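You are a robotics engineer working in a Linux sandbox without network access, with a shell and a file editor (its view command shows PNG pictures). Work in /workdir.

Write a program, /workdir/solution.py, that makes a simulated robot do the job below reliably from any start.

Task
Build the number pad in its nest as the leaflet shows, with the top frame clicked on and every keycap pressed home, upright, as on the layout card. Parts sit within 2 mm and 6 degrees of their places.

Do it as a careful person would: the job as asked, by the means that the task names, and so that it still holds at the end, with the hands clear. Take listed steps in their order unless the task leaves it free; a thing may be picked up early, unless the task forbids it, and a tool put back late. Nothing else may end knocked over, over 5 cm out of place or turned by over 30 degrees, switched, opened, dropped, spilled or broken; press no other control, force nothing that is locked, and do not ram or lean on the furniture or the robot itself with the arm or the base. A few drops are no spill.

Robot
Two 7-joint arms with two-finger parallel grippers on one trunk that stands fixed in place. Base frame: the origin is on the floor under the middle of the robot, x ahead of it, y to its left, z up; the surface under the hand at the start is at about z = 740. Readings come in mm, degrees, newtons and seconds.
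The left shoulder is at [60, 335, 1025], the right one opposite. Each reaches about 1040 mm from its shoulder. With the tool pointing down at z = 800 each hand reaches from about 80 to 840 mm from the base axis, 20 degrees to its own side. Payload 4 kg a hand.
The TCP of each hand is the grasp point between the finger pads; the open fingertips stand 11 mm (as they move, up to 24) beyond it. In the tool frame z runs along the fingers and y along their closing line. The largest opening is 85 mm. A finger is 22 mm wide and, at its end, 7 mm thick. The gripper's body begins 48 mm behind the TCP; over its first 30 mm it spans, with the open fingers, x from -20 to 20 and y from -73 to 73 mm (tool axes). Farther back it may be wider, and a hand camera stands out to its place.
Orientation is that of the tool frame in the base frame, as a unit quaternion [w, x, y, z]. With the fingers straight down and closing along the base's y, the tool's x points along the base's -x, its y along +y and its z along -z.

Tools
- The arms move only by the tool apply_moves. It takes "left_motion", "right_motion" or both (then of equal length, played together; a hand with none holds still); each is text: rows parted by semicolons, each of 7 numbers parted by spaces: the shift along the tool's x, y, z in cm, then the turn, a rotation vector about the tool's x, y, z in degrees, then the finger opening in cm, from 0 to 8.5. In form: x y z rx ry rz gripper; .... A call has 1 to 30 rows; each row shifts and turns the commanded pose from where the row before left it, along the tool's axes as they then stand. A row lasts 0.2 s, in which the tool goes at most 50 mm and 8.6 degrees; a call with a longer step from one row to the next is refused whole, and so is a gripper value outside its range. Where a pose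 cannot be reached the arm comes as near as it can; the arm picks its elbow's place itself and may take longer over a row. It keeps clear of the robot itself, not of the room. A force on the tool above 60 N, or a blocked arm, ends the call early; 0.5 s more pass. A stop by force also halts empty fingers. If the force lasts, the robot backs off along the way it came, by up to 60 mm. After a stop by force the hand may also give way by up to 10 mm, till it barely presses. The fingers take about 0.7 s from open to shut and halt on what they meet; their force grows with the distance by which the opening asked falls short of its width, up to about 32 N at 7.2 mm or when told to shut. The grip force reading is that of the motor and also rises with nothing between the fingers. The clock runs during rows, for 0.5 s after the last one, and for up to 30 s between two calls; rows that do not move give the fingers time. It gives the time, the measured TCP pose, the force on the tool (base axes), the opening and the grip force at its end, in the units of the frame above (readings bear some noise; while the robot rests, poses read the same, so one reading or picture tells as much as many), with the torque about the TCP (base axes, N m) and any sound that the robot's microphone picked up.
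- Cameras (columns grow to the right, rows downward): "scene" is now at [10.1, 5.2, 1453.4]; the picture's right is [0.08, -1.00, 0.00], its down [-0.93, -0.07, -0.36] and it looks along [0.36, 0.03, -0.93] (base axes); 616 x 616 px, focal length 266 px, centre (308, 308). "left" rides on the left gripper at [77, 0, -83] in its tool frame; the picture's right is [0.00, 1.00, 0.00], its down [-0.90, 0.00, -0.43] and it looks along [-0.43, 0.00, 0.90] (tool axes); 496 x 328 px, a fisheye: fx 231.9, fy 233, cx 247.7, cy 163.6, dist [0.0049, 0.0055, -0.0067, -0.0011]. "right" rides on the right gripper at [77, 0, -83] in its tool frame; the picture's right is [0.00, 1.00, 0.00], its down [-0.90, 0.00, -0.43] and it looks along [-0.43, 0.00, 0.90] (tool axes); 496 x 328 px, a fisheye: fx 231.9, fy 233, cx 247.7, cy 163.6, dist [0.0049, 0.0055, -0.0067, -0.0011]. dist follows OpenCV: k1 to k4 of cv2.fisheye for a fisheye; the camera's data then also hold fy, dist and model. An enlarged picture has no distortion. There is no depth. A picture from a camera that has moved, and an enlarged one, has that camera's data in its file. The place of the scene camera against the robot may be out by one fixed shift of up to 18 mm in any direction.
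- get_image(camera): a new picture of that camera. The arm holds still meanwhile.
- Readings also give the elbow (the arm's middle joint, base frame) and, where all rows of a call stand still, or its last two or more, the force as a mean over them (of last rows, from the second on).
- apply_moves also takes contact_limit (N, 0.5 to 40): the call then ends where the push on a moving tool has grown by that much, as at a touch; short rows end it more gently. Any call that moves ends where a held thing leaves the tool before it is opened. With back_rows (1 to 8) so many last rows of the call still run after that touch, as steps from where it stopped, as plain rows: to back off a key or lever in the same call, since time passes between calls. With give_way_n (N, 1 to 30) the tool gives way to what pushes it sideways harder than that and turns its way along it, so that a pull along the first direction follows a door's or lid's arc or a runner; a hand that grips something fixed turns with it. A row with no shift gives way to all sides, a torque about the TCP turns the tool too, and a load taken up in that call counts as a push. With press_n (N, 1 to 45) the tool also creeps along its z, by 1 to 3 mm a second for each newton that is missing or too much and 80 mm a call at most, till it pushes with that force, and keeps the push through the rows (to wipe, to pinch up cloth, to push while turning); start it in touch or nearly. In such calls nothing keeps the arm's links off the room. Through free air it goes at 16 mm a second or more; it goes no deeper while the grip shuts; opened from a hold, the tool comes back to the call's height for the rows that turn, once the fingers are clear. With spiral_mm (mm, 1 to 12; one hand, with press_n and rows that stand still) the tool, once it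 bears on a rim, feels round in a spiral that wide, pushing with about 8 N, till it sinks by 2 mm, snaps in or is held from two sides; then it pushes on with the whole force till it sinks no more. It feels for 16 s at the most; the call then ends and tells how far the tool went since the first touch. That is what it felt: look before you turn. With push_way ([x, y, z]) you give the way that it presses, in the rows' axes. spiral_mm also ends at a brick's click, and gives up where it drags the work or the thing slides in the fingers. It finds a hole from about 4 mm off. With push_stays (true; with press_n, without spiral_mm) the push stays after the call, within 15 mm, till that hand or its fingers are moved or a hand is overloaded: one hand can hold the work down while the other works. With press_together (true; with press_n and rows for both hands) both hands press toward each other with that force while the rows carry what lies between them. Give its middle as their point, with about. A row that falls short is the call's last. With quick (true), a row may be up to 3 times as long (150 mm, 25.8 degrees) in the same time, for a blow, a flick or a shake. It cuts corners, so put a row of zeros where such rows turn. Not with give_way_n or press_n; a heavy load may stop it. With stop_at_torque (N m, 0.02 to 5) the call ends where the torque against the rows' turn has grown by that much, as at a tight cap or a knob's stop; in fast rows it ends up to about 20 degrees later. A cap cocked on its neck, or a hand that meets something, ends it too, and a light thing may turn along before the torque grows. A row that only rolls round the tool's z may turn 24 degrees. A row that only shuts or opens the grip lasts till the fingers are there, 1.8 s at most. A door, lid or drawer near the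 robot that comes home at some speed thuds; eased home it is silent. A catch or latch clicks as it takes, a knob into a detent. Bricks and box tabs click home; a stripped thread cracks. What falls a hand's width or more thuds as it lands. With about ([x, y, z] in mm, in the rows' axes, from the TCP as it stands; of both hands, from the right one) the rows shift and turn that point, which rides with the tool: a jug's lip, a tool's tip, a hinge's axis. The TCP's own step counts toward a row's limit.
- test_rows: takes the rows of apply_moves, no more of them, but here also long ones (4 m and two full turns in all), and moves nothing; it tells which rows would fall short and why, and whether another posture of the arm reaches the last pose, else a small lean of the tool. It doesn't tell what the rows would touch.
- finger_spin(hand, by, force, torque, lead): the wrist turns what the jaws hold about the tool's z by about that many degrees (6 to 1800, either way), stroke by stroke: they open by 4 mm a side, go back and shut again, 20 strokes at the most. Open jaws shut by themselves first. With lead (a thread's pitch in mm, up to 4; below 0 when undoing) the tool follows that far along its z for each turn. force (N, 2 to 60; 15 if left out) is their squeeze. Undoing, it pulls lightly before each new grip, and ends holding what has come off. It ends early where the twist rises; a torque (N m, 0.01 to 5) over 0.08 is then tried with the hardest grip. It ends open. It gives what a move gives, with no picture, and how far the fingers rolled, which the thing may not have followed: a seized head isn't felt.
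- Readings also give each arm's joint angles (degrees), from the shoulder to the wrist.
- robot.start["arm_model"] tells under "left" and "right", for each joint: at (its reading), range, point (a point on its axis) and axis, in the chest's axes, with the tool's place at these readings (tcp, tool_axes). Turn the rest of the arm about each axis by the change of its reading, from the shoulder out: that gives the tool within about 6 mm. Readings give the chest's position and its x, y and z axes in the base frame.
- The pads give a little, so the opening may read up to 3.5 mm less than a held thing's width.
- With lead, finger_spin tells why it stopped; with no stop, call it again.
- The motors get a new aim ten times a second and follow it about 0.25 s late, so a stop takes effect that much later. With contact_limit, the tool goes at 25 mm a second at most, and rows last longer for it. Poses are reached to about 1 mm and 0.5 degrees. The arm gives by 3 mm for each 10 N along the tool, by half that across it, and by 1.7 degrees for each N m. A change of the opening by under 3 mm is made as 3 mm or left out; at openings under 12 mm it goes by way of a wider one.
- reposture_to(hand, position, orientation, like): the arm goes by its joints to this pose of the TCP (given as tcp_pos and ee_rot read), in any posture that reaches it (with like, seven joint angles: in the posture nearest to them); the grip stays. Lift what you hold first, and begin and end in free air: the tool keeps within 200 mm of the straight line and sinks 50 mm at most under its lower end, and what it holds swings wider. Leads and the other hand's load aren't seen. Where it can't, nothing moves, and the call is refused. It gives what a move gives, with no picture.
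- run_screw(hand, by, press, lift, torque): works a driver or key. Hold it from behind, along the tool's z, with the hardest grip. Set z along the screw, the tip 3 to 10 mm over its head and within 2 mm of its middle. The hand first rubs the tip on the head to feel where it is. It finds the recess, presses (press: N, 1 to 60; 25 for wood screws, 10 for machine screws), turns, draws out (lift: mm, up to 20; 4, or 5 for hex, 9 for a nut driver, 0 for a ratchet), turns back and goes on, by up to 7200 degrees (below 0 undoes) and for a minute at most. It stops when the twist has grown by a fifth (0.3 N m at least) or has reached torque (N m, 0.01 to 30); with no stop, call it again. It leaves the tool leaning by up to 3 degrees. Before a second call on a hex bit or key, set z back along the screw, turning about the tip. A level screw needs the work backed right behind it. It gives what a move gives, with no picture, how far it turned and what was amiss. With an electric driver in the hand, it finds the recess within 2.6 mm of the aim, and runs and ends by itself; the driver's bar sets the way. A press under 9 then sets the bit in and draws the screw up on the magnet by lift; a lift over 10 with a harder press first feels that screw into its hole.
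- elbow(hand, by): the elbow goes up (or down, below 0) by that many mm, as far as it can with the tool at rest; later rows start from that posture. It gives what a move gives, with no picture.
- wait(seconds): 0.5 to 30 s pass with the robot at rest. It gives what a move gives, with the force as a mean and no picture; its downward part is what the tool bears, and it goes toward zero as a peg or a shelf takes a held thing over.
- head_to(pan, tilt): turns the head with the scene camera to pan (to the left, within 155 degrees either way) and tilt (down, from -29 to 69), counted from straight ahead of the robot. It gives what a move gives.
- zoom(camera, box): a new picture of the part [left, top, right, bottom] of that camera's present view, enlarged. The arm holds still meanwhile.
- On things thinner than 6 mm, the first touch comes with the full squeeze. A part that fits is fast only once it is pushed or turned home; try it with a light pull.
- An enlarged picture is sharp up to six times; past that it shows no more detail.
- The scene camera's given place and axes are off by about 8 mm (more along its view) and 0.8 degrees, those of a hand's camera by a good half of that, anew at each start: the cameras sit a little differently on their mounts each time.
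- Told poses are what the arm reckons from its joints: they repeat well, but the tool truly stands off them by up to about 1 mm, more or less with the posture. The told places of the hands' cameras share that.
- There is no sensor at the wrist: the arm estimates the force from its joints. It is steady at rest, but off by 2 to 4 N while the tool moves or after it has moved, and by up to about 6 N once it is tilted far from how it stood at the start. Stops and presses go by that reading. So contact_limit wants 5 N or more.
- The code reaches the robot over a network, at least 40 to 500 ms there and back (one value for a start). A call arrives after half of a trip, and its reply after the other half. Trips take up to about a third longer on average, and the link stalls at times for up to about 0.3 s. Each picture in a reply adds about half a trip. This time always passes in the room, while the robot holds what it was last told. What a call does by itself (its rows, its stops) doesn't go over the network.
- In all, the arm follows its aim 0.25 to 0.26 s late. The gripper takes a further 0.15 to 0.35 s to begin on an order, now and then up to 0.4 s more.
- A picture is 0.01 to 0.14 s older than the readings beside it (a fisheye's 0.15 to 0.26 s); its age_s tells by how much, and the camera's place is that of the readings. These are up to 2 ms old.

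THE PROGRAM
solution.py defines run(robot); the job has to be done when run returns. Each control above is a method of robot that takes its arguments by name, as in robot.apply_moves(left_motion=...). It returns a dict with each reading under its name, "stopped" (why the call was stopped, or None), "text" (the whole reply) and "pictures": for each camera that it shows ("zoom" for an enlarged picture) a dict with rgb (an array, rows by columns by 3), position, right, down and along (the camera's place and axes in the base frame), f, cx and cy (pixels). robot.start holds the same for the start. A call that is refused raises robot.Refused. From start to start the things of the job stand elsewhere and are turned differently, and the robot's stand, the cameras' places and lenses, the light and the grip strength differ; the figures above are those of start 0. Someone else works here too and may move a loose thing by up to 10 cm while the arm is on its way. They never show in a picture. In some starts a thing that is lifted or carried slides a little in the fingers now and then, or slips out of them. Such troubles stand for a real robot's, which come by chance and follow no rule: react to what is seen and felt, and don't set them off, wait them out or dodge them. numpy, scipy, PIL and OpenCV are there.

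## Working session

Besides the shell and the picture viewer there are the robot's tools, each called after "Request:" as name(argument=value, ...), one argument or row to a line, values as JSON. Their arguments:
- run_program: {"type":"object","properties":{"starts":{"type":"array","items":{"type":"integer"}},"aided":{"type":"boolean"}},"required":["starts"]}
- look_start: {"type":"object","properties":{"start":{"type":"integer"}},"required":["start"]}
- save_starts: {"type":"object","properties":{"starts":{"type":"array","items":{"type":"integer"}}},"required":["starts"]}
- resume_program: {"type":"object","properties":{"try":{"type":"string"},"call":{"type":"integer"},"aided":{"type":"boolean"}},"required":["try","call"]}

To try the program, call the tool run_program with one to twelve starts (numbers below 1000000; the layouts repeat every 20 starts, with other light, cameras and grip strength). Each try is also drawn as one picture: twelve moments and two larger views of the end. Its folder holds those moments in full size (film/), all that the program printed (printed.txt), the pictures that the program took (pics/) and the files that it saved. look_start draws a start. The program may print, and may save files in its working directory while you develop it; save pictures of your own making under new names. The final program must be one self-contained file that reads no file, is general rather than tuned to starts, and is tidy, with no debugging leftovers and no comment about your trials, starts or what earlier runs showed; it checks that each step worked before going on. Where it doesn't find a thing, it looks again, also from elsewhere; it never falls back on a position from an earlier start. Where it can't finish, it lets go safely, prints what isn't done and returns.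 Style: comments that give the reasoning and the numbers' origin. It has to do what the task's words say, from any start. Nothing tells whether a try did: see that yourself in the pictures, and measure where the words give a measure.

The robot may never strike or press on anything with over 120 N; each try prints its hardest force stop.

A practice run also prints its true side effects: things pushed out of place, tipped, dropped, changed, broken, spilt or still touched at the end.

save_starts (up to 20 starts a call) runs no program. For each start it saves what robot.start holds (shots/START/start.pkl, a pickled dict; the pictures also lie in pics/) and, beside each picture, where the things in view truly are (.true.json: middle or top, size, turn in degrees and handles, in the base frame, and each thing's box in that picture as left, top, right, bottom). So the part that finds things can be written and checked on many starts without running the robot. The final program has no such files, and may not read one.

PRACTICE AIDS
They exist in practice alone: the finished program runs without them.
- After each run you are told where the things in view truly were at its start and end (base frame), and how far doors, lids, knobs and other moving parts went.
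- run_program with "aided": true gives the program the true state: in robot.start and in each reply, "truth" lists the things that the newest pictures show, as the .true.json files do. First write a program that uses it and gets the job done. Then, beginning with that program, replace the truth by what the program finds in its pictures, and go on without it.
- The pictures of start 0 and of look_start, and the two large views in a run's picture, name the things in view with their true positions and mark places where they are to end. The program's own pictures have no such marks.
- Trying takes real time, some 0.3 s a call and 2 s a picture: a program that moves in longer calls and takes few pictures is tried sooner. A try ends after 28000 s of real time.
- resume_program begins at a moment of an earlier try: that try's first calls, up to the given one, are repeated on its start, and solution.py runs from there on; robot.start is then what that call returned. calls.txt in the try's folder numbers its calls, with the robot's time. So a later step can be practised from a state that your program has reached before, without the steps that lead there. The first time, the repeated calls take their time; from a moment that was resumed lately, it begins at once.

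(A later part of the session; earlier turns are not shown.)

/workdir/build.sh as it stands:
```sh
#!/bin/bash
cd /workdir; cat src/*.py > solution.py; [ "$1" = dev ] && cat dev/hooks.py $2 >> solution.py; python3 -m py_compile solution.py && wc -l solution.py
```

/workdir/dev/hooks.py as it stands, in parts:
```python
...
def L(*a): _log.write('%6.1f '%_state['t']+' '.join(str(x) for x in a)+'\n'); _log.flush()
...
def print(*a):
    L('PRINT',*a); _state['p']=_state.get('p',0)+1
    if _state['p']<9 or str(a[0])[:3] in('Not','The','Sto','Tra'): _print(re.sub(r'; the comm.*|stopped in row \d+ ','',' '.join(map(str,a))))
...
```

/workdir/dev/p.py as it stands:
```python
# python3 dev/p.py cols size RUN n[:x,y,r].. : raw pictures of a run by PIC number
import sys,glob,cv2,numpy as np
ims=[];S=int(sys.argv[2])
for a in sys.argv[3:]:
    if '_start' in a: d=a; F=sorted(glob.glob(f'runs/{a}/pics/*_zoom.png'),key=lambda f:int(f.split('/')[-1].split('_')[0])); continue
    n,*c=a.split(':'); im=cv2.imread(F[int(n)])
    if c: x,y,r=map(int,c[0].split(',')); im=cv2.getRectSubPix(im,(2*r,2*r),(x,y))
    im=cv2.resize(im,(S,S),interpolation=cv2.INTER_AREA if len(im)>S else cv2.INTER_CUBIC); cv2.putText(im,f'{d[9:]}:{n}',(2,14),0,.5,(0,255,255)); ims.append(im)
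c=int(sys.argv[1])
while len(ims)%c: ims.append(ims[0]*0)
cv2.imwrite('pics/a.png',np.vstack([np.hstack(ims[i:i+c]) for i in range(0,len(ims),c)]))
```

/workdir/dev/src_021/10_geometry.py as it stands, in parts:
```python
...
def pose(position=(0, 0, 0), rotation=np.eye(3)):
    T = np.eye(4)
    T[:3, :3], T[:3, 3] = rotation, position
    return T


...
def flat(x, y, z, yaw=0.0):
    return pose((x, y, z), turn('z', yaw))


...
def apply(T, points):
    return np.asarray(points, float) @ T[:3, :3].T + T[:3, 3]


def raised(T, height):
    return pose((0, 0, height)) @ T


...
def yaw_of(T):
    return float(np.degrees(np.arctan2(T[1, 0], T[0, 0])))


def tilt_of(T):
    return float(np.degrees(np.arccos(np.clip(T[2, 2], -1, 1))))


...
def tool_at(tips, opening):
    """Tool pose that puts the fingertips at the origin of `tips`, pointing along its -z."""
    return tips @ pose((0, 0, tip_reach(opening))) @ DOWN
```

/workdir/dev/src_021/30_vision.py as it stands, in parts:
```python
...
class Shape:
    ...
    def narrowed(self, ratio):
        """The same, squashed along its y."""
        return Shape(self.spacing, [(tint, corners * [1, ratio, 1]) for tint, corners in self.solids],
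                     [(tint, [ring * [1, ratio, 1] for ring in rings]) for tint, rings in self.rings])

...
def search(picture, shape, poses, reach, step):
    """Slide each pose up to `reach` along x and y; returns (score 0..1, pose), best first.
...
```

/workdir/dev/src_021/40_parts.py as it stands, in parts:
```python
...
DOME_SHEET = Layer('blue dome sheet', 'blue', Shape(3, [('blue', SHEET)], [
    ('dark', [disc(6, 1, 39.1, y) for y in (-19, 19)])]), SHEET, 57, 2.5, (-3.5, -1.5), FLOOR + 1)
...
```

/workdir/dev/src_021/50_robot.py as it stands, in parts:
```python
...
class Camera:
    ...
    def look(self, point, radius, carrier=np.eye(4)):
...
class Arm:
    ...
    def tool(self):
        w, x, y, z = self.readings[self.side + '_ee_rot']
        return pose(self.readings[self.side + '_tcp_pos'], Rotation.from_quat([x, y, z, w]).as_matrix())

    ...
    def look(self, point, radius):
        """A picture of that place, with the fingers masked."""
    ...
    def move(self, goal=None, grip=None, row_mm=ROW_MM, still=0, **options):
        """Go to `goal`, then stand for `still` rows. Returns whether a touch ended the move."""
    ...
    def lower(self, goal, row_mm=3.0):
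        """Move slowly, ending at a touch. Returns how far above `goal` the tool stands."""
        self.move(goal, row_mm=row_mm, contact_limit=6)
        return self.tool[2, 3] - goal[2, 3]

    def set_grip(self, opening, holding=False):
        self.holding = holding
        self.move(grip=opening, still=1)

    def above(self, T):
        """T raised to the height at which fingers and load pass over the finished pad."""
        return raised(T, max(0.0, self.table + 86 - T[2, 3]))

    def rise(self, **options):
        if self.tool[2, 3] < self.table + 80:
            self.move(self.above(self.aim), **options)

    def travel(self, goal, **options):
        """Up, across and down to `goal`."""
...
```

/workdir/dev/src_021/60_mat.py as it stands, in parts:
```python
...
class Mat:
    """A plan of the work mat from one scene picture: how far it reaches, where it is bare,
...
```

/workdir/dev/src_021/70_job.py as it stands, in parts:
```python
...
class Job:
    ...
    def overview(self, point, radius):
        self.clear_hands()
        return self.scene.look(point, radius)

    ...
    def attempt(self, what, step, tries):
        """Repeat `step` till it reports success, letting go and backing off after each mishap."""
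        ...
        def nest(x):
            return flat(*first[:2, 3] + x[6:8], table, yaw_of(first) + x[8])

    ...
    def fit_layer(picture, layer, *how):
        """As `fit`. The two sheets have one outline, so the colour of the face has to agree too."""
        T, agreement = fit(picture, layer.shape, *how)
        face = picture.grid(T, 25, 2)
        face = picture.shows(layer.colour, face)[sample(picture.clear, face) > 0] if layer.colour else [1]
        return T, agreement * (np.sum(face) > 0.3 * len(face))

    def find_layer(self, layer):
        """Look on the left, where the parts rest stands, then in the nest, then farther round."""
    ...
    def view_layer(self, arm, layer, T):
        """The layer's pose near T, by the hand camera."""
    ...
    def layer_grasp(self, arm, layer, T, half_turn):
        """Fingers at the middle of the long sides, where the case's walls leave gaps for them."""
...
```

```bash
cd /workdir && grep -h "RESULT\|LAYER\|SPOT\|PRINT" runs/022_start42/log.txt runs/022_start57/log.txt; grep -n "force\b\|blocked" runs/022_start42/log.txt | head; grep "FIT fit_layer" runs/022_start57/log.txt | head -20
```

```text
  32.5 LAYER green membrane
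  32.5 SPOT [383.29  89.05] 100.66358184814453
  62.1 RESULT narrow sides 4N (30) z 0.0 0.0 moved [-31.1    0.49  -0.37]
  73.3 RESULT narrow sides 10N (30) z 0.2 0.0 moved [29.33 -0.42 -0.44]
  84.4 RESULT outer side 4N (25) z 0.3 0.7 moved [  0.18 -23.04   0.12]
  95.6 RESULT outer side 10N (25) z 0.3 0.2 moved [-0.14 21.84 -0.21]
 106.4 RESULT face 3N (30) z 1.2 1.5 moved [-18.53  -0.86  -0.14]
 116.1 RESULT face 15N (30) z 0.8 0.9 moved [ 6.75 -0.82 -0.06]
 129.6 RESULT face 15N slow (30) z 0.8 0.5 moved [-24.85  -0.84   0.27]
 140.6 RESULT face shut 6N sideways (30) z 0.9 0.9 moved [ 1.42 20.21  0.02]
 150.7 RESULT pad side 5N (20) z 0.3 0.1 moved [ -0.1  -18.73  -0.22]
 164.3 RESULT pinch 1.0 5 (56.7, 0.5) (56.5, 0.1) moved [-0.19 -0.93 -0.03]
 179.2 RESULT pinch 2.5 5 (53.1, 1.6) (55.6, 0.0) moved [ 0.23 -0.23  0.03]
 194.3 RESULT pinch 1.0 12 (56.7, 4.4) (55.6, 0.1) moved [-0.38 -1.05 -0.39]
 210.7 RESULT pinch 5 12 (53.5, 5.4) (52.1, 0.1) moved [ 0.49 -1.9  -0.13]
 213.6 PRINT Not done: green membrane, blue dome sheet, top frame, 7, 8, 9, 4, 5, 6, 1, 2, 3, 0, DEL, ENT
  26.3 LAYER blue dome sheet
  26.3 SPOT [629.91 298.85] 98.36279296875
  64.3 RESULT narrow sides 4N (30) z 0.1 -0.2 moved [ 25.6  -24.94  -3.93]
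  76.7 RESULT narrow sides 10N (30) z 0.1 -0.3 moved [ 11.58 -25.71  -0.16]
  89.0 RESULT outer side 4N (25) z 0.2 0.3 moved [ -0.02 -41.3   -0.03]
 101.5 RESULT outer side 10N (25) z 0.3 0.3 moved [ 0.26 -8.13 -0.31]
 114.3 RESULT face 3N (30) z 0.4 0.1 moved [ -2.28 -25.07  -0.17]
 127.0 RESULT face 15N (30) z 0.1 0.1 moved [ 56.33 -26.02   1.67]
 142.4 RESULT face 15N slow (30) z 0.2 0.4 moved [-22.85 -24.14   2.62]
 154.5 RESULT face shut 6N sideways (30) z 0.3 0.3 moved [ -0.32 -11.     0.18]
 166.4 RESULT pad side 5N (20) z 0.2 -0.2 moved [ 41.83 -52.26  -2.08]
 166.4 PRINT Stopped: the left arm has no way there
 170.3 PRINT Not done: green membrane, blue dome sheet, top frame, 7, 8, 9, 4, 5, 6, 1, 2, 3, 0, DEL, ENT
108: 112.1   l trial<_run_code<_run_module_as_main [369.7  86.  764.1] yaw -1 err [-22.99   0.21  -0.08] open 23.9/0N F [-4.  1.  0.] q [ 29  39 -13 116  18  27 126] stopped in row 5 (left hand): the force on the tool passed its limit at 60 N (the readings are from after the stop); the commanded pose is now the measured one 
  26.3 FIT fit_layer 0.99 [469.49 242.93 753.74  -0.38  -0.52  -8.24] d [ 3.08  1.08 -3.16 -0.42 -0.49 -0.24]
  34.7 FIT fit_layer 1.00 [470.18 243.36 756.44  -0.07   0.04  -8.19] d [-1.31  0.42  2.7  -0.07  0.04  0.04]
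  51.5 FIT fit_layer 0.18 [675.93 272.45 740.56   1.05  -0.3   -4.18] d [ 1.02 -1.4   0.66  1.04 -0.33 -1.18]
  64.3 FIT fit_layer 0.16 [699.64 245.71 740.55   0.41  -0.09  -8.11] d [ 0.17 -0.02  0.07  0.4  -0.11 -0.93]
  76.7 FIT fit_layer 0.20 [707.47 218.63 739.95   0.73   0.91  -8.27] d [ 1.51  0.39 -0.63  0.79  0.86 -0.16]
  89.0 FIT fit_layer 0.21 [701.5  177.76 739.2    0.46   0.79  -8.3 ] d [ 1.19 -0.02 -0.57  0.52  0.76 -0.04]
 101.5 FIT fit_layer 0.22 [700.59 169.68 739.11   0.16   0.34  -8.61] d [ 0.92  0.07 -0.19  0.18  0.33 -0.31]
 114.3 FIT fit_layer 0.22 [694.58 145.23 739.67  -0.16  -2.53  -8.78] d [-1.17  0.3   0.47 -0.35 -2.51 -0.17]
 127.0 FIT fit_layer 0.19 [746.28 110.91 740.94   1.44  -0.59  -7.08] d [-1.11 -0.03  0.6   1.39 -0.7   1.7 ]
 142.4 FIT fit_layer 0.19 [720.63  89.77 740.59   0.16   1.03  -4.45] d [ 1.23  0.01 -0.22  0.2   1.02 -0.36]
 154.5 FIT fit_layer 0.22 [719.46  78.83 740.7    0.27  -0.46  -4.27] d [ 0.66  0.11  0.08  0.25 -0.47  0.18]
 166.4 FIT fit_layer 0.32 [757.28  23.6  740.4   -2.11  -0.31  -6.36] d [-0.25  1.23 -0.24 -2.12 -0.23 -2.09]
```

```bash
cd /workdir; python3 - <<'P'
import glob,re,numpy as np
n=0;bad=[];ins=[];lay=[]
for f in sorted(glob.glob('runs/01[2-9]*/log.txt')+glob.glob('runs/02[01]*/log.txt')):
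    ls=open(f).read().split('\n'); chaos=False; last=None
    for i,l in enumerate(ls):
        if '== lay' in l: cur=l.split('== lay')[1]; chaos=False
        if 'CHAOS' in l: chaos=True
        if ' PIC ' in l: last=l
        if 'FIT' in l and last and 'place_layer' in last and 'refit' not in l:
            a=float(l.split()[3]); d=np.array(re.findall(r'-?\d+\.?\d*',l.split(' d ')[1]),float)
            if not chaos:
                n+=1
                if a<0.7 or np.abs(d[:3]).max()>1.5: print(f[5:16],cur,l.split()[0],a,d)
        if 'FIT insert' in l:
            a=float(l.split()[3]); d=np.array(re.findall(r'-?\d+\.?\d*',l.split(' d ')[1]),float); ins.append((f[5:16],l.split()[0],a,d))
print(n,len(ins))
for f,t,a,d in ins:
    if np.abs(d[:3]).max()>1.6 or abs(d[4])>5: print(f,t,a,d)
P
cat dev/slips2.py | head -30
```

```text
015_start48  blue dome sheet 74.4 0.9 [-1.33  0.2   2.14  0.56 -2.02  0.37]
015_start58  blue dome sheet 105.2 0.96 [-1.55  0.5   2.11 -0.18 -2.   -0.79]
016_start56  blue dome sheet 75.8 0.8 [-2.47  0.99  3.22 -0.51 -3.02 -0.43]
016_start56  blue dome sheet 95.3 0.91 [-1.33 -0.26  2.29  0.51 -1.98 -0.19]
018_start49  blue dome sheet 87.0 0.55 [ 5.59 -4.32  2.77 -0.34  3.37 -0.25]
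018_start49  blue dome sheet 92.6 0.45 [-0.27  8.12 -0.11  0.32 -0.18  0.65]
018_start52  green membrane 65.2 0.9 [-1.66  0.03  0.01 -0.28 -0.19 -1.6 ]
019_start57  blue dome sheet 81.7 0.8 [ 2.81  0.18  5.64  0.17  1.45 -0.34]
019_start57  blue dome sheet 86.3 0.83 [-0.98  0.09  4.49 -0.58 -3.   -0.66]
020_start42  green membrane 124.3 0.25 [ 6.33 -0.81  4.9   0.98  3.03  0.89]
020_start52  green membrane 96.3 0.23 [ 7.23  0.26  0.83 -0.85 -5.28 -1.46]
020_start52  green membrane 118.2 0.34 [-2.41  0.08  1.05 -1.11  3.72 -0.74]
020_start52  blue dome sheet 290.2 1.0 [-1.15  3.12  0.26 -1.77 -1.49  0.46]
020_start54  green membrane 80.7 0.2 [ 9.71 -0.25  1.66 -1.16  3.98 -0.83]
020_start54  green membrane 141.6 0.22 [7.38 1.1  3.06 1.22 6.04 1.73]
020_start54  green membrane 161.9 0.22 [7.18 1.09 3.05 1.08 5.24 1.58]
020_start54  green membrane 182.7 0.23 [7.58 2.15 0.31 1.59 8.15 2.29]
021_start42  blue dome sheet 132.5 0.61 [6.12 3.77 1.72 3.05 4.56 1.08]
109 274
016_start48 512.5 0.98 [-1.24  0.09 -0.12 -1.11  5.42  1.33]
019_start57 223.9 1.0 [-1.8   0.03 -0.06  0.07 -0.4  -0.58]
import glob,re,sys
for d in sorted(glob.glob('runs/*_start*')):
    if d[5:8] not in sys.argv[1:]: continue
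    prev=None; t0=None
    for l in open(d+'/log.txt'):
        m=re.match(r'\s*([\d.]+)\s+([lr]) (\S+) \[([^]]*)\].*open ([\d.]+)/(\d+)N',l)
        if not m: continue
        t,who,pos,op,f=float(m[1]),m[3],m[4],float(m[5]),int(m[6])
        if 'set_grip<pick_cap' in who: t0=t
        if prev and prev[3]>=2 and f==0 and 'set_grip' not in who and op<25 and t0:
            print(d[5:],'%.0f'%t,'since grip %.1f..%.1f'%(prev[0]-t0,t-t0),who,prev[2].split(),pos.split())
        prev=(t,who,pos,f)
```

```bash
cd /workdir && cat dev/lg.sh; W=170 dev/lg.sh 018_start49 80 112; echo; W=170 dev/lg.sh 019_start57 76 100; echo; W=170 dev/lg.sh 021_start42 127 136;  echo; W=170 dev/lg.sh 022_start57 35 52
```

```text
#!/bin/bash
# lg.sh RUN t0 t1 [grep-pattern]: compact log
awk -v a=$2 -v b=$3 '$1>=a && $1<=b' runs/$1/log.txt | grep -E "${4:-.}" | sed -E 's/q \[[^]]*\]//; s/; the commanded.*//; s/F \[[^]]*\]//; s/\[ +/[/g; s/ +/ /g; s/([0-9])\. /\1 /g; s/<[a-z_<>]*//; s/err \[[^]]*\]//; s/stopped in row//; s/the held thing //' | awk '/ PIC /{p=$3; next} {print $0 (p!=""?" #"p:""); p=""}' | cut -c1-${W:-170}
 81.2 l lower [371.9 93.5 772.4] yaw 19  open 69.1/0N 
 82.5 l set_grip [371.9 93.6 772.3] yaw 19 open 56.3/5N 
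 83.6 l go [372.1 93.7 794.2] yaw 19  open 57.0/6N 
 87.0 l move [460.1 -74.9 793.9] yaw 0  open 54.4/0N 
 87.0 l go [460.1 -74.9 793.9] yaw 0  open 54.4/0N 
 87.0 FIT fit_layer 0.55 [454.38 -79.48 775.32 0.2 3.31 0.36] d [5.59 -4.32 2.77 -0.34 3.37 -0.25] #14
 87.0 FIT refit_nest 0.86 [460.3 -74.82 739.63 -0.01 -0.03 0.14] d [0.4 -0.01 -0.37 -0.01 -0.03 0.02]
 88.6 l go [465.2 -70.6 788.6] yaw -0  open 54.4/0N 
 91.2 l lower [465.5 -70.8 779.2] yaw -0  open 54.4/0N  8 (left hand): TOUCH
 92.6 l go [459.8 -74.4 793.5] yaw 0  open 54.4/0N 
 92.6 FIT fit_layer 0.45 [454.33 -70.89 774.98 -0.1 3.13 0.04] d [-0.27 8.12 -0.11 0.32 -0.18 0.65] #15
 92.6 PRINT the blue dome sheet: not seen in the fingers
 94.3 l set_grip [459.8 -74.2 793.4] yaw 0 open 66.6/0N 
 95.2 l rise [459.4 -73.6 826 ] yaw 0  open 66.6/0N 
 96.6 l go [460.7 -74.7 825.5] yaw 0  open 69.1/0N 
 96.6 FIT fit_layer 0.89 [461.67 -75.2 754.22 0.15 -0.02 -0.47] d [0.77 -0.4 -1.78 0.15 -0.02 -0.58] #16
 96.6 FIT fit_layer 0.57 [461.76 -75.09 756.87 1.48 -5.13 -0.1 ] d [0.86 -0.28 -5.13 1.48 1.87 -0.12]
 96.6 FIT fit_layer 0.50 [460.24 -73.69 763.56 -0.27 -1.77 -0.45] d [1.34 -0.88 -1.44 -0.26 2.23 -0.57]
 96.6 RET lay True 
 96.6 == lay top frame
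 101.2 l park [399.5 450.2 999.6] yaw 45  open 69.1/0N 
 101.2 FIT fit_layer 1.00 [311.42 257.33 757.44 0 -0 19.35] d [1.52 -1.36 0.44 0 -0 -0.65] #17
 105.3 l go [311.4 257.4 825.8] yaw 19  open 75.2/0N 
 105.3 FIT fit_layer 1.00 [313.48 258.92 757.23 0.03 0.27 19.09] d [0.06 -0.42 -0.21 -0.01 0.27 -0.26] #18
 105.3 FIT fit_layer 0.40 [333.25 265.73 760.14 1.42 -7.96 19.06] d [1.83 0.4 -3.3 0.42 -0.96 -0.25]
 105.3 FIT fit_layer 0.41 [332.87 265.47 760.73 1.01 -7.44 18.91] d [3.45 1.14 -5.71 0.92 -3.35 -0.42]
 106.8 l go [313 259.4 790.6] yaw 19  open 75.2/0N 
 108.5 l lower [313.3 259.2 776.9] yaw 19  open 75.2/0N 
 109.8 l set_grip [313.7 259.1 777.3] yaw 19 open 62.7/25N 
 111.0 l go [313.4 259.1 798 ] yaw 19  open 62.7/26N 

 77.3 l lower [470.3 243.1 772.7] yaw -8  open 69.4/0N 
 78.5 l set_grip [470.1 243 772.6] yaw -8 open 54.7/1N 
 79.6 l go [470.4 243.2 794.8] yaw -8  open 55.8/0N 
 81.7 l go [508.9 75.1 794.2] yaw 0  open 54.4/0N 
 81.7 FIT fit_layer 0.80 [506.39 75.11 772.48 -0.3 1.42 0.75] d [2.81 0.18 5.64 0.17 1.45 -0.34] #14
 81.7 FIT refit_nest 0.99 [510.72 75.03 740.04 -0 0.02 0.48] d [0.89 -0.03 -0.06 -0 0.02 -0.01]
 83.0 l go [513.1 74.9 792.4] yaw -0  open 54.4/0N 
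 85.0 l lower [512.8 75 786.6] yaw -0  open 54.4/0N  6 (left hand): TOUCH
 86.3 l go [509.3 75.1 794.2] yaw 0  open 54.4/0N 
 86.3 FIT fit_layer 0.83 [507.89 75.27 767.98 0.39 -1.82 1.4 ] d [-0.98 0.09 4.49 -0.58 -3 -0.66] #15
 86.3 FIT refit_nest 0.99 [510.51 74.99 739.9 -0 0 0.53] d [0.68 -0.07 -0.2 -0 0 0.03]
 87.6 l go [513 75.4 796.3] yaw -0  open 54.4/0N 
 90.0 l lower [512.7 74.9 782.8] yaw -0  open 54.4/1N 
 91.3 l set_grip [512.8 75 782.7] yaw -0 open 66.3/0N 
 92.1 l rise [512.8 75.6 826.2] yaw -0  open 66.3/0N 
 93.4 l go [509.8 75 826 ] yaw 0  open 69.7/0N 
 93.4 FIT fit_layer 1.00 [508.85 75.11 764.48 -0.1 -4.69 0.66] d [-8.98 0.06 8.38 -0.08 -4.69 0.17] #16
 93.4 FIT fit_layer 1.00 [508.83 75.11 764.51 -0.11 -4.68 0.66] d [-1 0.06 2.41 -0.16 2.32 0.16]
 93.4 FIT fit_layer 1.00 [508.82 75.11 764.54 -0.11 -4.66 0.66] d [-0.01 0.06 -0.56 -0.13 -0.66 0.16]
 94.6 l go [509 74.3 793.6] yaw 0  open 69.7/0N 
 96.3 l lower [510.1 75.4 780.4] yaw 0  open 69.7/0N 
 97.6 l set_grip [510.1 75.4 780.4] yaw 0 open 54.7/1N 
 98.4 l go [509.7 75.3 794 ] yaw 0  open 54.7/1N 
 99.7 l go [511.9 74.9 793.7] yaw 0  open 54.7/1N 
 99.7 FIT fit_layer 0.95 [509.45 74.94 778.33 -0.04 0.21 0.91] d [-0.07 0.3 -0.4 0.08 0.2 -0.24] #17
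 99.7 FIT refit_nest 0.97 [509.98 75.06 739.82 -0 -0.02 0.47] d [0.15 0.01 -0.28 -0 -0.02 -0.03]

 127.5 l lower3 [538.9 96.2 771.9] yaw 27  open 69.3/0N 
 128.8 l set_grip3 [538.9 96.2 772 ] yaw 27 open 56.5/6N 
 129.8 l go [538.4 96 794 ] yaw 27  open 56.7/7N 
 132.5 l move [459.6 -74.3 793.4] yaw 0  open 54.0/0N 
 132.5 l go [459.6 -74.3 793.4] yaw 0  open 54.0/0N 
 132.5 FIT fit_layer 0.61 [453.26 -70.9 775.99 -2.98 4.52 -1.01] d [6.12 3.77 1.72 3.05 4.56 1.08] #29
 132.5 PRINT the blue dome sheet: not seen in the fingers
 133.8 l set_grip [459.6 -74.2 793.4] yaw 0 open 65.9/0N 
 134.5 l rise [459.3 -74.5 826.1] yaw 0  open 65.9/0N 
 135.7 l go [459.6 -74.8 826.3] yaw -0  open 69.3/0N 
 135.7 FIT fit_layer 0.79 [458.1 -75.3 754.07 -0 -1.91 -0.38] d [0.78 0.47 -2.53 -0.01 -1.91 -0.23] #30
 135.7 FIT fit_layer 0.70 [456.46 -73.87 760.46 -0.66 3.22 -0.86] d [0.14 -1.11 -3.14 -0.65 3.22 -0.7 ]
 135.7 FIT fit_layer 0.90 [460.57 -75.29 752.96 -0.06 0.81 -0.4 ] d [-2.74 0.47 5.36 -0.05 0.81 -0.24]
 135.7 FIT fit_layer 0.44 [471.51 -78.7 735.68 1.05 -2.74 0.2 ] d [2.19 -0.94 -3.92 1.05 -2.74 0.35]
 135.7 FIT fit_layer 0.78 [460.54 -75.29 753.1 1.41 0.05 179.6 ] d [0.22 -0.53 -3.5 -0.06 -5.1 -0.24]
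 135.7 FIT fit_layer 0.66 [456.46 -73.86 760.5 5.07 0.87 179.09] d [1.14 -1.1 -3.1 -0.6 -2.75 -0.65]
 135.7 FIT fit_layer 0.80 [458.14 -75.3 753.92 0.01 -2.04 -0.38] d [-1.18 0.46 6.32 0.03 3.96 -0.23]
 135.7 FIT fit_layer 0.55 [462.74 -77.06 744.62 2.01 -6.62 0.99] d [-2.58 -0.3 5.02 1.97 -0.57 -1.75]
 135.7 FIT fit_layer 0.79 [458.1 -75.31 754.07 0.35 -1.91 -0.31] d [0.78 0.46 -2.53 -11.65 -1.86 -0.36]
 135.7 FIT fit_layer 0.62 [457.92 -74.05 755.84 -4.72 20.65 177.29] d [1.6 -0.29 -7.76 -1.37 -3.13 2.03]
 135.7 FIT fit_layer 0.91 [460.57 -75.31 752.96 0.23 0.82 -0.38] d [-1.75 1.45 5.36 -11.78 0.56 -3.13]
 135.7 FIT fit_layer 0.44 [460.69 -78.54 735.11 -0.33 3.91 179.56] d [0.38 -1.78 -4.49 9.51 -0.26 -0.22]
 135.7 FIT fit_layer 0.76 [458.09 -75.26 754.07 -0.57 -1.89 -0.42] d [0.78 -0.5 -2.53 11.43 -1.95 -0.07]
 135.7 FIT fit_layer 0.63 [457.68 -74.32 757.87 -13.78 -4.02 -1.8 ] d [1.36 -0.56 -5.73 -1.9 -4.13 1.78]
 135.7 FIT fit_layer 0.90 [460.57 -75.26 752.96 -0.45 0.84 -0.41] d [-1.75 -0.5 5.36 11.55 0.78 -0.34]
 135.7 FIT fit_layer 0.48 [463.98 -78.31 736.7 -16.55 -12.73 -0.01] d [-1.34 -0.55 -2.9 -4.62 -12.61 1.47]
 135.7 PRINT the blue dome sheet: not where it was
 135.7 == lay blue dome sheet

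 35.9 l go [470 242.2 786.2] yaw -8  open 68.7/0N 
 37.6 l lower [471 243.7 772.7] yaw -8  open 68.7/0N 
 43.3 l set_grip [470.9 243.7 772.9] yaw -8 open 55.1/1N 
 44.3 l rise [470.5 243.7 826.2] yaw -8  open 55.1/1N 
 46.8 l move [629.9 298.2 826 ] yaw -0  open 54.4/0N 
 46.8 l travel [629.9 298.2 826 ] yaw -0  open 54.4/0N 
 47.9 l go [630.8 298.4 765.5] yaw 0  open 54.4/0N 
 49.1 l set_grip [630.1 299.4 765.3] yaw 0 open 69.7/0N 
 50.2 l rise [629.8 298.9 825.5] yaw 0  open 69.7/0N 
 51.5 l go [629.8 298.9 825.5] yaw 0  open 69.7/0N 
 51.5 FIT fit_layer 0.18 [675.93 272.45 740.56 1.05 -0.3 -4.18] d [1.02 -1.4 0.66 1.04 -0.33 -1.18] #14
```

```bash
cd /workdir && python3 - <<'P'
import glob,re,numpy as np
for f in sorted(glob.glob('runs/01[4-9]*/log.txt')+glob.glob('runs/02[01]*/log.txt')):
    ls=open(f).read().split('\n'); out={}; cur=None; on=False
    for l in ls:
        if '== lay' in l: cur=l.split('== lay ')[1][:5]
        if '== fit_key' in l: break
        m=re.match(r'\s*([\d.]+)\s+([lr]) (\S+) \[([^]]*)\].*open ([\d.]+)/(\d+)N',l)
        if 'CHAOS' in l and on: out[cur].append('X'); on=False
        if not m or not cur: continue
        if m[3].startswith('set_grip<lay') and cur not in out: on=True; out[cur]=['z%.1f'%float(m[4].split()[2])]
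        elif m[3].startswith('set_grip'): on=False
        if on and not m[3].startswith('move'): out[cur].append('%s/%s'%(m[5],m[6]))
    print(f[5:16],' '.join(out.get('green',[])[:5]).ljust(36),'|',' '.join(out.get('blue ',[])[:6]))
P
grep -n "squeeze\|Layer(" dev/src_011/40_parts.py | head
```

```text
014_start26                                      | 
014_start30                                      | 
014_start35                                      | 
015_start44                                      | 
015_start48                                      | 
015_start56                                      | 
015_start58                                      | 
015_start59                                      | 
016_start44                                      | 
016_start45                                      | 
016_start48                                      | 
016_start56                                      | 
017_start36                                      | 
017_start48                                      | 
017_start56                                      | 
018_start42                                      | 
018_start49                                      | 
018_start52                                      | 
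018_start53                                      | 
018_start54                                      | 
018_start57                                      | 
019_start52                                      | 
019_start53                                      | 
019_start54                                      | 
019_start57                                      | 
020_start42 z772.3 56.7/6 56.7/6 X               | 
020_start49 z773.5 57.0/6 57.0/6 X               | z772.6 54.4/1 54.4/1 X
020_start52 z772.7 56.8/6 56.8/5 X               | z772.5 56.3/6 56.8/6 X
020_start54 z773.9 56.9/5 56.9/5 X               | 
021_start42 z773.5 56.7/6 56.7/6 X               | z771.7 56.5/6 56.7/7 X
021_start53 z773.1 56.8/8 56.8/7 X               | 
021_start54 z773.0 56.9/6 56.9/5 X               | 
021_start57 z773.4 56.8/6 56.8/5 X               | 
23:# A layer's frame lies in the middle of its underside. `squeeze` is how far the opening asked
25:Layer = namedtuple('Layer', 'name shape body width squeeze tips seat')
27:MEMBRANE = Layer('green membrane', Shape(3, [('green', SHEET)], [
30:DOME_SHEET = Layer('blue dome sheet', Shape(3, [('blue', SHEET)], [
32:TOP_FRAME = Layer('top frame', Shape(3, marks=[
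```

```bash
cd /workdir && python3 - <<'P'
import glob,re,numpy as np
for f in sorted(glob.glob('runs/01[4-9]*/log.txt')+glob.glob('runs/02[01]*/log.txt')):
    ls=open(f).read().split('\n'); out={}; cur=None; on=False
    for l in ls:
        if '== lay' in l: cur=l.split('== lay ')[1][:5]
        if '== fit_key' in l: break
        m=re.match(r'\s*([\d.]+)\s+([lr]) (\S+) \[([^]]*)\].*open ([\d.]+)/(\d+)N',l)
        if 'CHAOS' in l and on: out[cur].append('X'); on=False
        if not m or not cur: continue
        if m[3].startswith('set_grip') and float(m[5])<60 and cur not in out: on=True; out[cur]=['z%.1f'%float(m[4].split()[2])]
        elif m[3].startswith('set_grip'): on=False
        if on and not m[3].startswith('move'): out[cur].append('%s/%s'%(m[5],m[6]))
    print(f[5:16],' '.join(out.get('green',[])[:5]).ljust(36),'|',' '.join(out.get('blue ',[])[:6]))
P
sed -n 25,34p dev/src_011/40_parts.py
```

```text
014_start26 z773.1 56.8/11 56.8/11 56.8/12 56.8/11 | z772.3 56.8/7 56.8/7 56.8/8 56.8/8 56.8/8
014_start30 z773.8 56.8/6 56.8/7 56.8/7 56.8/6   | z772.6 56.4/5 56.8/6 56.8/6 56.8/7 56.8/8
014_start35 z772.6 56.8/6 56.8/6 56.8/6 56.8/6   | z771.9 56.4/6 56.8/8 56.8/7 56.8/7 56.8/7
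015_start44 z773.4 56.8/8 56.8/8 56.8/8 56.8/8   | z773.2 56.8/7 56.8/7 56.8/7 56.8/6 56.8/7
015_start48 z772.3 56.7/6 56.7/6 56.7/6 56.7/6   | z771.9 54.2/1 54.9/0 54.9/0 54.2/1 54.9/2
015_start56 z772.9 56.8/10 56.8/10 56.8/10 56.8/10 | z772.4 56.0/2 56.8/7 56.8/8 56.8/8 56.8/8
015_start58 z772.8 56.9/7 56.9/7 56.9/7 56.9/7   | z772.0 54.4/1 54.4/1 54.4/0 54.4/2 54.8/1
015_start59 z772.8 56.7/5 56.7/5 56.7/5 56.7/5   | z772.9 56.4/4 56.7/6 56.7/6 56.7/6 56.7/7
016_start44 z774.2 56.8/8 56.8/9 56.8/8 56.8/8   | z773.5 56.4/4 56.8/5 56.8/6 56.8/5 56.8/6
016_start45 z773.9 56.8/6 56.8/6 56.8/6 56.8/6   | z772.7 56.4/4 56.8/5 56.8/6 56.8/6 56.8/5
016_start48 z772.9 56.7/6 56.7/6 56.7/6 56.7/6   | z771.9 56.4/4 56.7/6 56.7/7 56.7/7 56.7/7
016_start56 z772.9 56.8/11 56.8/10 56.8/10 56.8/10 | z771.8 53.2/1 53.2/1 53.2/2 53.2/1 53.2/3
017_start36                                      | 
017_start48                                      | 
017_start56                                      | 
018_start42 z772.1 56.7/6 56.7/6 56.7/6 56.7/5   | z772.1 56.5/5 56.7/7 56.7/7 56.7/7 56.7/7
018_start49 z773.4 57.0/7 57.0/7 57.0/6 57.0/6   | z772.3 56.3/5 57.0/6 54.4/0 54.4/0 54.4/0
018_start52 z772.7 57.1/8 57.1/7 57.1/8 57.1/8   | z772.1 56.0/4 56.8/7 56.8/6 56.8/7 56.8/7
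018_start53 z772.5 56.8/7 56.8/7 56.8/7 56.8/7   | z772.6 56.3/5 56.8/8 56.8/8 56.8/8 56.8/8
018_start54 z773.1 56.9/5 56.9/5 56.9/5 56.9/4   | z773.2 56.6/4 56.9/6 56.9/6 56.9/6 56.9/6
018_start57 z772.1 56.8/5 56.8/5 56.8/6 56.8/5   | z772.6 56.4/4 56.8/7 56.8/7 56.8/7 56.8/6
019_start52 z772.7 56.8/6 56.8/6 56.8/6 56.8/6   | z771.7 56.0/5 56.8/6 56.8/7 56.8/6 56.8/6
019_start53 z773.2 56.8/7 56.8/7 56.8/7 56.8/7   | z771.4 56.3/6 56.8/8 56.8/8 56.8/8 56.8/8
019_start54 z773.3 56.9/5 56.9/4 56.9/5 56.9/5   | z771.9 56.2/3 56.9/6 56.9/6 56.9/6 56.9/6
019_start57 z773.0 56.8/6 56.8/6 56.8/6 56.8/5   | z772.6 54.7/1 55.8/0 54.4/0 54.4/0 54.4/0
020_start42 z772.3 56.7/6 56.7/6 X               | 
020_start49 z773.5 57.0/6 57.0/6 X               | z772.6 54.4/1 54.4/1 X
020_start52 z772.7 56.8/6 56.8/5 X               | z772.5 56.3/6 56.8/6 X
020_start54 z773.9 56.9/5 56.9/5 X               | 
021_start42 z773.5 56.7/6 56.7/6 X               | z771.7 56.5/6 56.7/7 X
021_start53 z773.1 56.8/8 56.8/7 X               | 
021_start54 z773.0 56.9/6 56.9/5 X               | 
021_start57 z773.4 56.8/6 56.8/5 X               | 
Layer = namedtuple('Layer', 'name shape body width squeeze tips seat')
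SHEET, FRAME = block(94, 57, 0, 1), block(100, 63, 0, 9)
MEMBRANE = Layer('green membrane', Shape(3, [('green', SHEET)], [
    ('white', [disc(6.3, 1, *hole) for hole in HOLES.values()]),
    ('dark', [disc(6, 1, 39.1, y) for y in (-19, 19)])]), SHEET, 57, 2.5, -3.5, FLOOR)
DOME_SHEET = Layer('blue dome sheet', Shape(3, [('blue', SHEET)], [
    ('dark', [disc(6, 1, 39.1, y) for y in (-19, 19)])]), SHEET, 57, 2.5, -3.5, FLOOR + 1)
TOP_FRAME = Layer('top frame', Shape(3, marks=[
    ('dark', [rectangle(8.2, 8.2, 9, *hole) for hole in HOLES.values()] + [disc(5.7, 9, 39.5, y) for y in (-19, 19)]),
    ('green', [disc(4.8, 9, 40.8, 0)])]), FRAME, 63, 8, 2, FRAME_TOP - 9)
```

```bash
cd /workdir && cat > dev/e11.py <<'P'
# experiment: holding force of the dome sheet
_state['limit']=1200
def _exp():
    def build(self):
        self.attempt('the nest', self.find_nest, 1)
        arm=self.arms[0]
        self.attempt('cam', partial(self.calibrate, arm), 3)
        self.attempt('the scene camera', self.calibrate_scene, 3)
        self.mat = Mat(self.overview(self.nest[:3, 3], Mat.HALF), self.nest)
        layer=DOME_SHEET
        T=self.find_layer(layer)
        def R(): return '%.1f/%.1f'%(arm.opening,arm.readings['left_finger_force'])
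        for asks,wait,depth in (((54.5,51.4,48.3),0,0),((54.5,51.4,48.3),10,0),((51.5,48.4),0,0),((51.5,48.4),10,0),((54.5,),0,3),((54.5,),10,3),((48.5,),10,0),((54.5,),3,0)):
            arm.travel(arm.above(tool_at(flat(*T[:3,3],yaw_of(T)),57)),grip=69,still=2)
            T=self.view_layer(arm,layer,T)
            g=raised(self.layer_grasp(arm,layer,T,0),-depth)
            arm.travel(g@pose((0,0,-14))); arm.lower(g,row_mm=4)
            held=np.linalg.inv(arm.tool)@T
            arm.set_grip(asks[0]); out=[R()]
            if wait: arm.move(still=wait); out.append('wait '+R())
            arm.move(raised(arm.aim,10),row_mm=15); out.append('lift '+R())
            arm.move(still=10); out.append('wait '+R())
            for a in asks[1:]:
                arm.set_grip(a); out.append('ask %.1f '%a+R())
                arm.move(still=5); out.append(R())
            for d in (20,-40,20): arm.move(pose((0,d,0))@arm.aim)
            out.append('shaken '+R())
            pic=arm.look(apply(arm.tool@held,(0,0,0)),70); exp=arm.tool@held
            for ratio in (1,(arm.opening+.3)/57):
                gr=layer._replace(shape=layer.shape.narrowed(ratio))
                S,a=self.fit_layer(pic,gr,search(pic,gr.shape,[exp],10,.8)[0][1],[4,3,3,2,6,3],(3,1.5,.8,.6),exp,arm.tool[:3,:3])
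                out.append('| r%.2f a%.2f dz%.1f'%(ratio,a,S[2,3]-exp[2,3]))
            arm.move(raised(arm.aim,-9.5),row_mm=5); arm.set_grip(69); arm.rise()
            L('RESULT',asks,wait,depth,'rolled %.1f'%tilt_of(T),*out)
    Job.build=build
_exp()
P
./build.sh dev dev/e11.py
```

```text
1682 solution.py
```

Request:
run_program(
  starts=[57,48],
  aided=true,
)

```text
start 57: the program ran to its end; ended at 190 s after 148 calls; force stops 0; side effects: none; picture: runs/023_start57/film.png
truly, at the start (base frame, mm): green membrane middle [483.0, 330.0, 757.0], turned -99.0 degrees; blue dome sheet middle [469.0, 243.0, 759.0], turned -99.0 degrees; top frame middle [496.0, 417.0, 761.0], turned -99.0 degrees; seven keycap middle [619.0, -87.0, 749.0], turned -153.0 degrees; eight keycap middle [620.0, -273.0, 749.0], turned 114.0 degrees; nine keycap middle [622.0, -3.0, 749.0], turned 104.0 degrees; four keycap middle [364.0, 102.0, 749.0], turned 94.0 degrees; five keycap middle [427.0, -27.0, 749.0], turned 151.0 degrees; six keycap middle [598.0, 47.0, 749.0], turned -139.0 degrees; one keycap middle [418.0, -204.0, 749.0], turned -101.0 degrees; two keycap middle [611.0, -142.0, 749.0], turned 123.0 degrees; three keycap middle [413.0, 149.0, 749.0], turned -131.0 degrees; zero keycap middle [556.0, -16.0, 749.0], turned -49.0 degrees; delete keycap middle [404.0, 22.0, 749.0], turned -59.0 degrees; enter keycap middle [584.0, 192.0, 749.0], turned 62.0 degrees; parts rest middle [483.0, 330.0, 748.0], turned -99.0 degrees
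truly, at the end (base frame, mm): green membrane middle [482.0, 324.0, 757.0], turned -99.0 degrees; blue dome sheet middle [469.0, 237.0, 759.0], turned -97.0 degrees; top frame middle [495.0, 410.0, 761.0], turned -99.0 degrees; seven keycap middle [619.0, -87.0, 749.0], turned -153.0 degrees; eight keycap middle [620.0, -273.0, 749.0], turned 114.0 degrees; nine keycap middle [622.0, -3.0, 749.0], turned 104.0 degrees; four keycap middle [364.0, 102.0, 749.0], turned 94.0 degrees; five keycap middle [427.0, -27.0, 749.0], turned 151.0 degrees; six keycap middle [598.0, 47.0, 749.0], turned -139.0 degrees; one keycap middle [418.0, -204.0, 749.0], turned -101.0 degrees; two keycap middle [611.0, -142.0, 749.0], turned 123.0 degrees; three keycap middle [413.0, 149.0, 749.0], turned -131.0 degrees; zero keycap middle [556.0, -16.0, 749.0], turned -49.0 degrees; delete keycap middle [404.0, 22.0, 749.0], turned -59.0 degrees; enter keycap middle [584.0, 192.0, 749.0], turned 62.0 degrees; yellow connector box middle [390.0, -520.0, 748.0], turned -87.0 degrees
Not done: green membrane, blue dome sheet, top frame, 7, 8, 9, 4, 5, 6, 1, 2, 3, 0, DEL, ENT

start 48: the program ran to its end; ended at 185 s after 149 calls; force stops 0; side effects: none; picture: runs/023_start48/film.png
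truly, at the start (base frame, mm): green membrane middle [436.0, 248.0, 757.0], turned -94.0 degrees; blue dome sheet middle [429.0, 160.0, 759.0], turned -94.0 degrees; top frame middle [442.0, 336.0, 761.0], turned -94.0 degrees; seven keycap middle [474.0, -258.0, 753.0], turned 6.0 degrees; eight keycap middle [357.0, -109.0, 749.0], turned 11.0 degrees; nine keycap middle [646.0, -16.0, 749.0], turned 88.0 degrees; four keycap middle [358.0, -270.0, 749.0], turned -74.0 degrees; five keycap middle [643.0, -282.0, 749.0], turned 24.0 degrees; six keycap middle [394.0, -84.0, 749.0], turned -103.0 degrees; one keycap middle [358.0, -154.0, 749.0], turned -156.0 degrees; two keycap middle [554.0, -128.0, 749.0], turned 72.0 degrees; three keycap middle [614.0, -68.0, 749.0], turned 140.0 degrees; zero keycap middle [333.0, -31.0, 749.0], turned -86.0 degrees; delete keycap middle [657.0, -361.0, 749.0], turned -145.0 degrees; enter keycap middle [649.0, -144.0, 749.0], turned 4.0 degrees; bottom case middle [510.0, -25.0, 758.0], turned -90.0 degrees
truly, at the end (base frame, mm): green membrane middle [436.0, 246.0, 757.0], turned -94.0 degrees; blue dome sheet middle [430.0, 157.0, 759.0], turned -94.0 degrees; top frame middle [443.0, 334.0, 761.0], turned -94.0 degrees; seven keycap middle [474.0, -258.0, 753.0], turned 6.0 degrees; eight keycap middle [357.0, -109.0, 749.0], turned 11.0 degrees; nine keycap middle [646.0, -16.0, 749.0], turned 88.0 degrees; four keycap middle [358.0, -270.0, 749.0], turned -74.0 degrees; five keycap middle [643.0, -282.0, 749.0], turned 24.0 degrees; six keycap middle [394.0, -84.0, 749.0], turned -103.0 degrees; one keycap middle [358.0, -154.0, 749.0], turned -156.0 degrees; two keycap middle [554.0, -128.0, 749.0], turned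 72.0 degrees; three keycap middle [614.0, -68.0, 749.0], turned 140.0 degrees; zero keycap middle [333.0, -31.0, 749.0], turned -86.0 degrees; delete keycap middle [657.0, -361.0, 749.0], turned -145.0 degrees; enter keycap middle [649.0, -144.0, 749.0], turned 4.0 degrees; blue plug middle [359.0, 577.0, 746.0], turned -180.0 degrees
Not done: green membrane, blue dome sheet, top frame, 7, 8, 9, 4, 5, 6, 1, 2, 3, 0, DEL, ENT
```

```bash
cd /workdir && grep -h "RESULT\|PRINT" runs/023_start57/log.txt runs/023_start48/log.txt
```

```text
  50.2 RESULT (54.5, 51.4, 48.3) 0 0 rolled 0.2 55.1/1.1 lift 55.1/0.4 wait 55.1/0.3 ask 51.4 50.7/2.2 50.7/2.4 ask 48.3 47.6/0.1 47.6/0.1 shaken 47.6/0.1 | r1.00 a0.57 dz0.4 | r0.84 a0.62 dz2.1
  75.9 RESULT (54.5, 51.4, 48.3) 10 0 rolled 0.1 56.8/6.2 wait 56.8/6.1 lift 56.8/6.4 wait 56.8/5.9 ask 51.4 56.8/17.8 56.8/18.3 ask 48.3 56.8/33.0 56.8/33.0 shaken 56.8/33.2 | r1.00 a1.00 dz0.1 | r1.00 a1.00 dz0.0
  95.1 RESULT (51.5, 48.4) 0 0 rolled 0.1 56.8/20.4 lift 56.8/20.2 wait 56.8/20.5 ask 48.4 56.8/32.8 56.8/33.3 shaken 56.8/33.0 | r1.00 a0.99 dz0.6 | r1.00 a0.99 dz0.5
 118.2 RESULT (51.5, 48.4) 10 0 rolled 0.1 52.4/2.1 wait 52.4/2.0 lift 52.0/1.4 wait 52.0/2.2 ask 48.4 48.3/3.7 48.3/4.4 shaken 48.3/3.6 | r1.00 a0.72 dz-4.5 | r0.85 a1.00 dz-1.8
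 133.9 RESULT (54.5,) 0 3 rolled 0.2 56.4/4.8 lift 56.8/7.1 wait 56.8/6.2 shaken 56.8/6.8 | r1.00 a0.99 dz0.4 | r1.00 a1.00 dz0.3
 152.0 RESULT (54.5,) 10 3 rolled 0.2 56.1/4.8 wait 56.8/6.4 lift 56.8/6.5 wait 56.8/6.8 shaken 56.8/7.0 | r1.00 a1.00 dz0.5 | r1.00 a1.00 dz0.4
 170.5 RESULT (48.5,) 10 0 rolled 0.1 55.8/25.4 wait 56.8/28.6 lift 56.8/28.7 wait 56.8/29.5 shaken 56.8/28.8 | r1.00 a1.00 dz0.9 | r1.00 a1.00 dz0.7
 187.5 RESULT (54.5,) 3 0 rolled 0.2 56.4/4.0 wait 56.8/6.1 lift 56.8/6.0 wait 56.8/5.9 shaken 56.8/6.0 | r1.00 a1.00 dz0.1 | r1.00 a1.00 dz-0.0
 189.8 PRINT Not done: green membrane, blue dome sheet, top frame, 7, 8, 9, 4, 5, 6, 1, 2, 3, 0, DEL, ENT
  53.7 RESULT (54.5, 51.4, 48.3) 0 0 rolled 0.1 56.1/2.8 lift 56.7/5.9 wait 56.7/6.6 ask 51.4 56.7/15.9 56.7/15.8 ask 48.3 56.7/33.0 56.7/33.6 shaken 56.7/33.3 | r1.00 a1.00 dz0.0 | r1.00 a1.00 dz0.0
  75.6 RESULT (54.5, 51.4, 48.3) 10 0 rolled 0.1 56.1/2.8 wait 56.7/6.4 lift 56.7/6.1 wait 56.7/5.9 ask 51.4 56.7/18.7 56.7/18.1 ask 48.3 56.7/33.6 56.7/33.6 shaken 56.7/33.9 | r1.00 a1.00 dz0.3 | r1.00 a1.00 dz0.3
  93.5 RESULT (51.5, 48.4) 0 0 rolled 0.1 52.4/2.5 lift 52.1/1.9 wait 52.1/1.8 ask 48.4 49.3/3.8 49.3/3.5 shaken 49.3/4.0 | r1.00 a0.76 dz-3.3 | r0.87 a1.00 dz-1.5
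 114.4 RESULT (51.5, 48.4) 10 0 rolled 0.1 50.5/2.7 wait 50.5/2.9 lift 50.5/2.1 wait 50.5/2.7 ask 48.4 48.7/0.2 48.7/0.0 shaken 48.7/0.0 | r1.00 a0.67 dz-4.6 | r0.86 a0.67 dz2.7
 128.2 RESULT (54.5,) 0 3 rolled 0.1 56.1/3.6 lift 56.7/5.6 wait 56.7/6.2 shaken 56.7/4.7 | r1.00 a1.00 dz0.4 | r1.00 a1.00 dz0.4
 144.5 RESULT (54.5,) 10 3 rolled 0.1 56.4/5.3 wait 56.7/6.3 lift 56.7/6.4 wait 56.7/6.7 shaken 56.7/6.7 | r1.00 a1.00 dz0.0 | r1.00 a1.00 dz0.0
 160.8 RESULT (48.5,) 10 0 rolled 0.1 48.7/3.2 wait 48.7/3.4 lift 48.7/3.7 wait 48.7/3.3 shaken 48.7/3.6 | r1.00 a0.74 dz-2.4 | r0.86 a1.00 dz-0.0
 175.8 RESULT (54.5,) 3 0 rolled 0.1 56.1/4.1 wait 56.7/6.1 lift 56.7/6.0 wait 56.7/6.2 shaken 56.7/6.2 | r1.00 a1.00 dz0.4 | r1.00 a1.00 dz0.4
 184.7 PRINT Not done: green membrane, blue dome sheet, top frame, 7, 8, 9, 4, 5, 6, 1, 2, 3, 0, DEL, ENT
```

```bash
cd /workdir; python3 dev/slips2.py 018 019 | cut -c1-150 | head -20; grep -c "left the tool" runs/018*/log.txt runs/016*/log.txt runs/02[01]*/log.txt; python3 dev/p.py 4 380 018_start49 14 15 16
```

```text
018_start42 271 since grip 1.6..5.2 move<travel<insert ['311.6', '-262.', '826.6'] ['461.1', '-92.9', '825.8']
018_start57 196 since grip 0.0..2.4 move<rise<pick_cap ['622.3', '-2.', '778.2'] ['622.7', '-1.7', '826.7']
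018_start57 503 since grip 1.8..7.7 move<travel<insert ['397.6', '-85.1', '825.9'] ['531.1', '55.9', '826.6']
runs/018_start42/log.txt:0
runs/018_start49/log.txt:0
runs/018_start52/log.txt:0
runs/018_start53/log.txt:0
runs/018_start54/log.txt:0
runs/018_start57/log.txt:0
runs/016_start44/log.txt:0
runs/016_start45/log.txt:0
runs/016_start48/log.txt:0
runs/016_start56/log.txt:0
runs/020_start42/log.txt:0
runs/020_start49/log.txt:0
runs/020_start52/log.txt:0
runs/020_start54/log.txt:0
runs/021_start42/log.txt:0
runs/021_start53/log.txt:0
runs/021_start54/log.txt:0
runs/021_start57/log.txt:0
```

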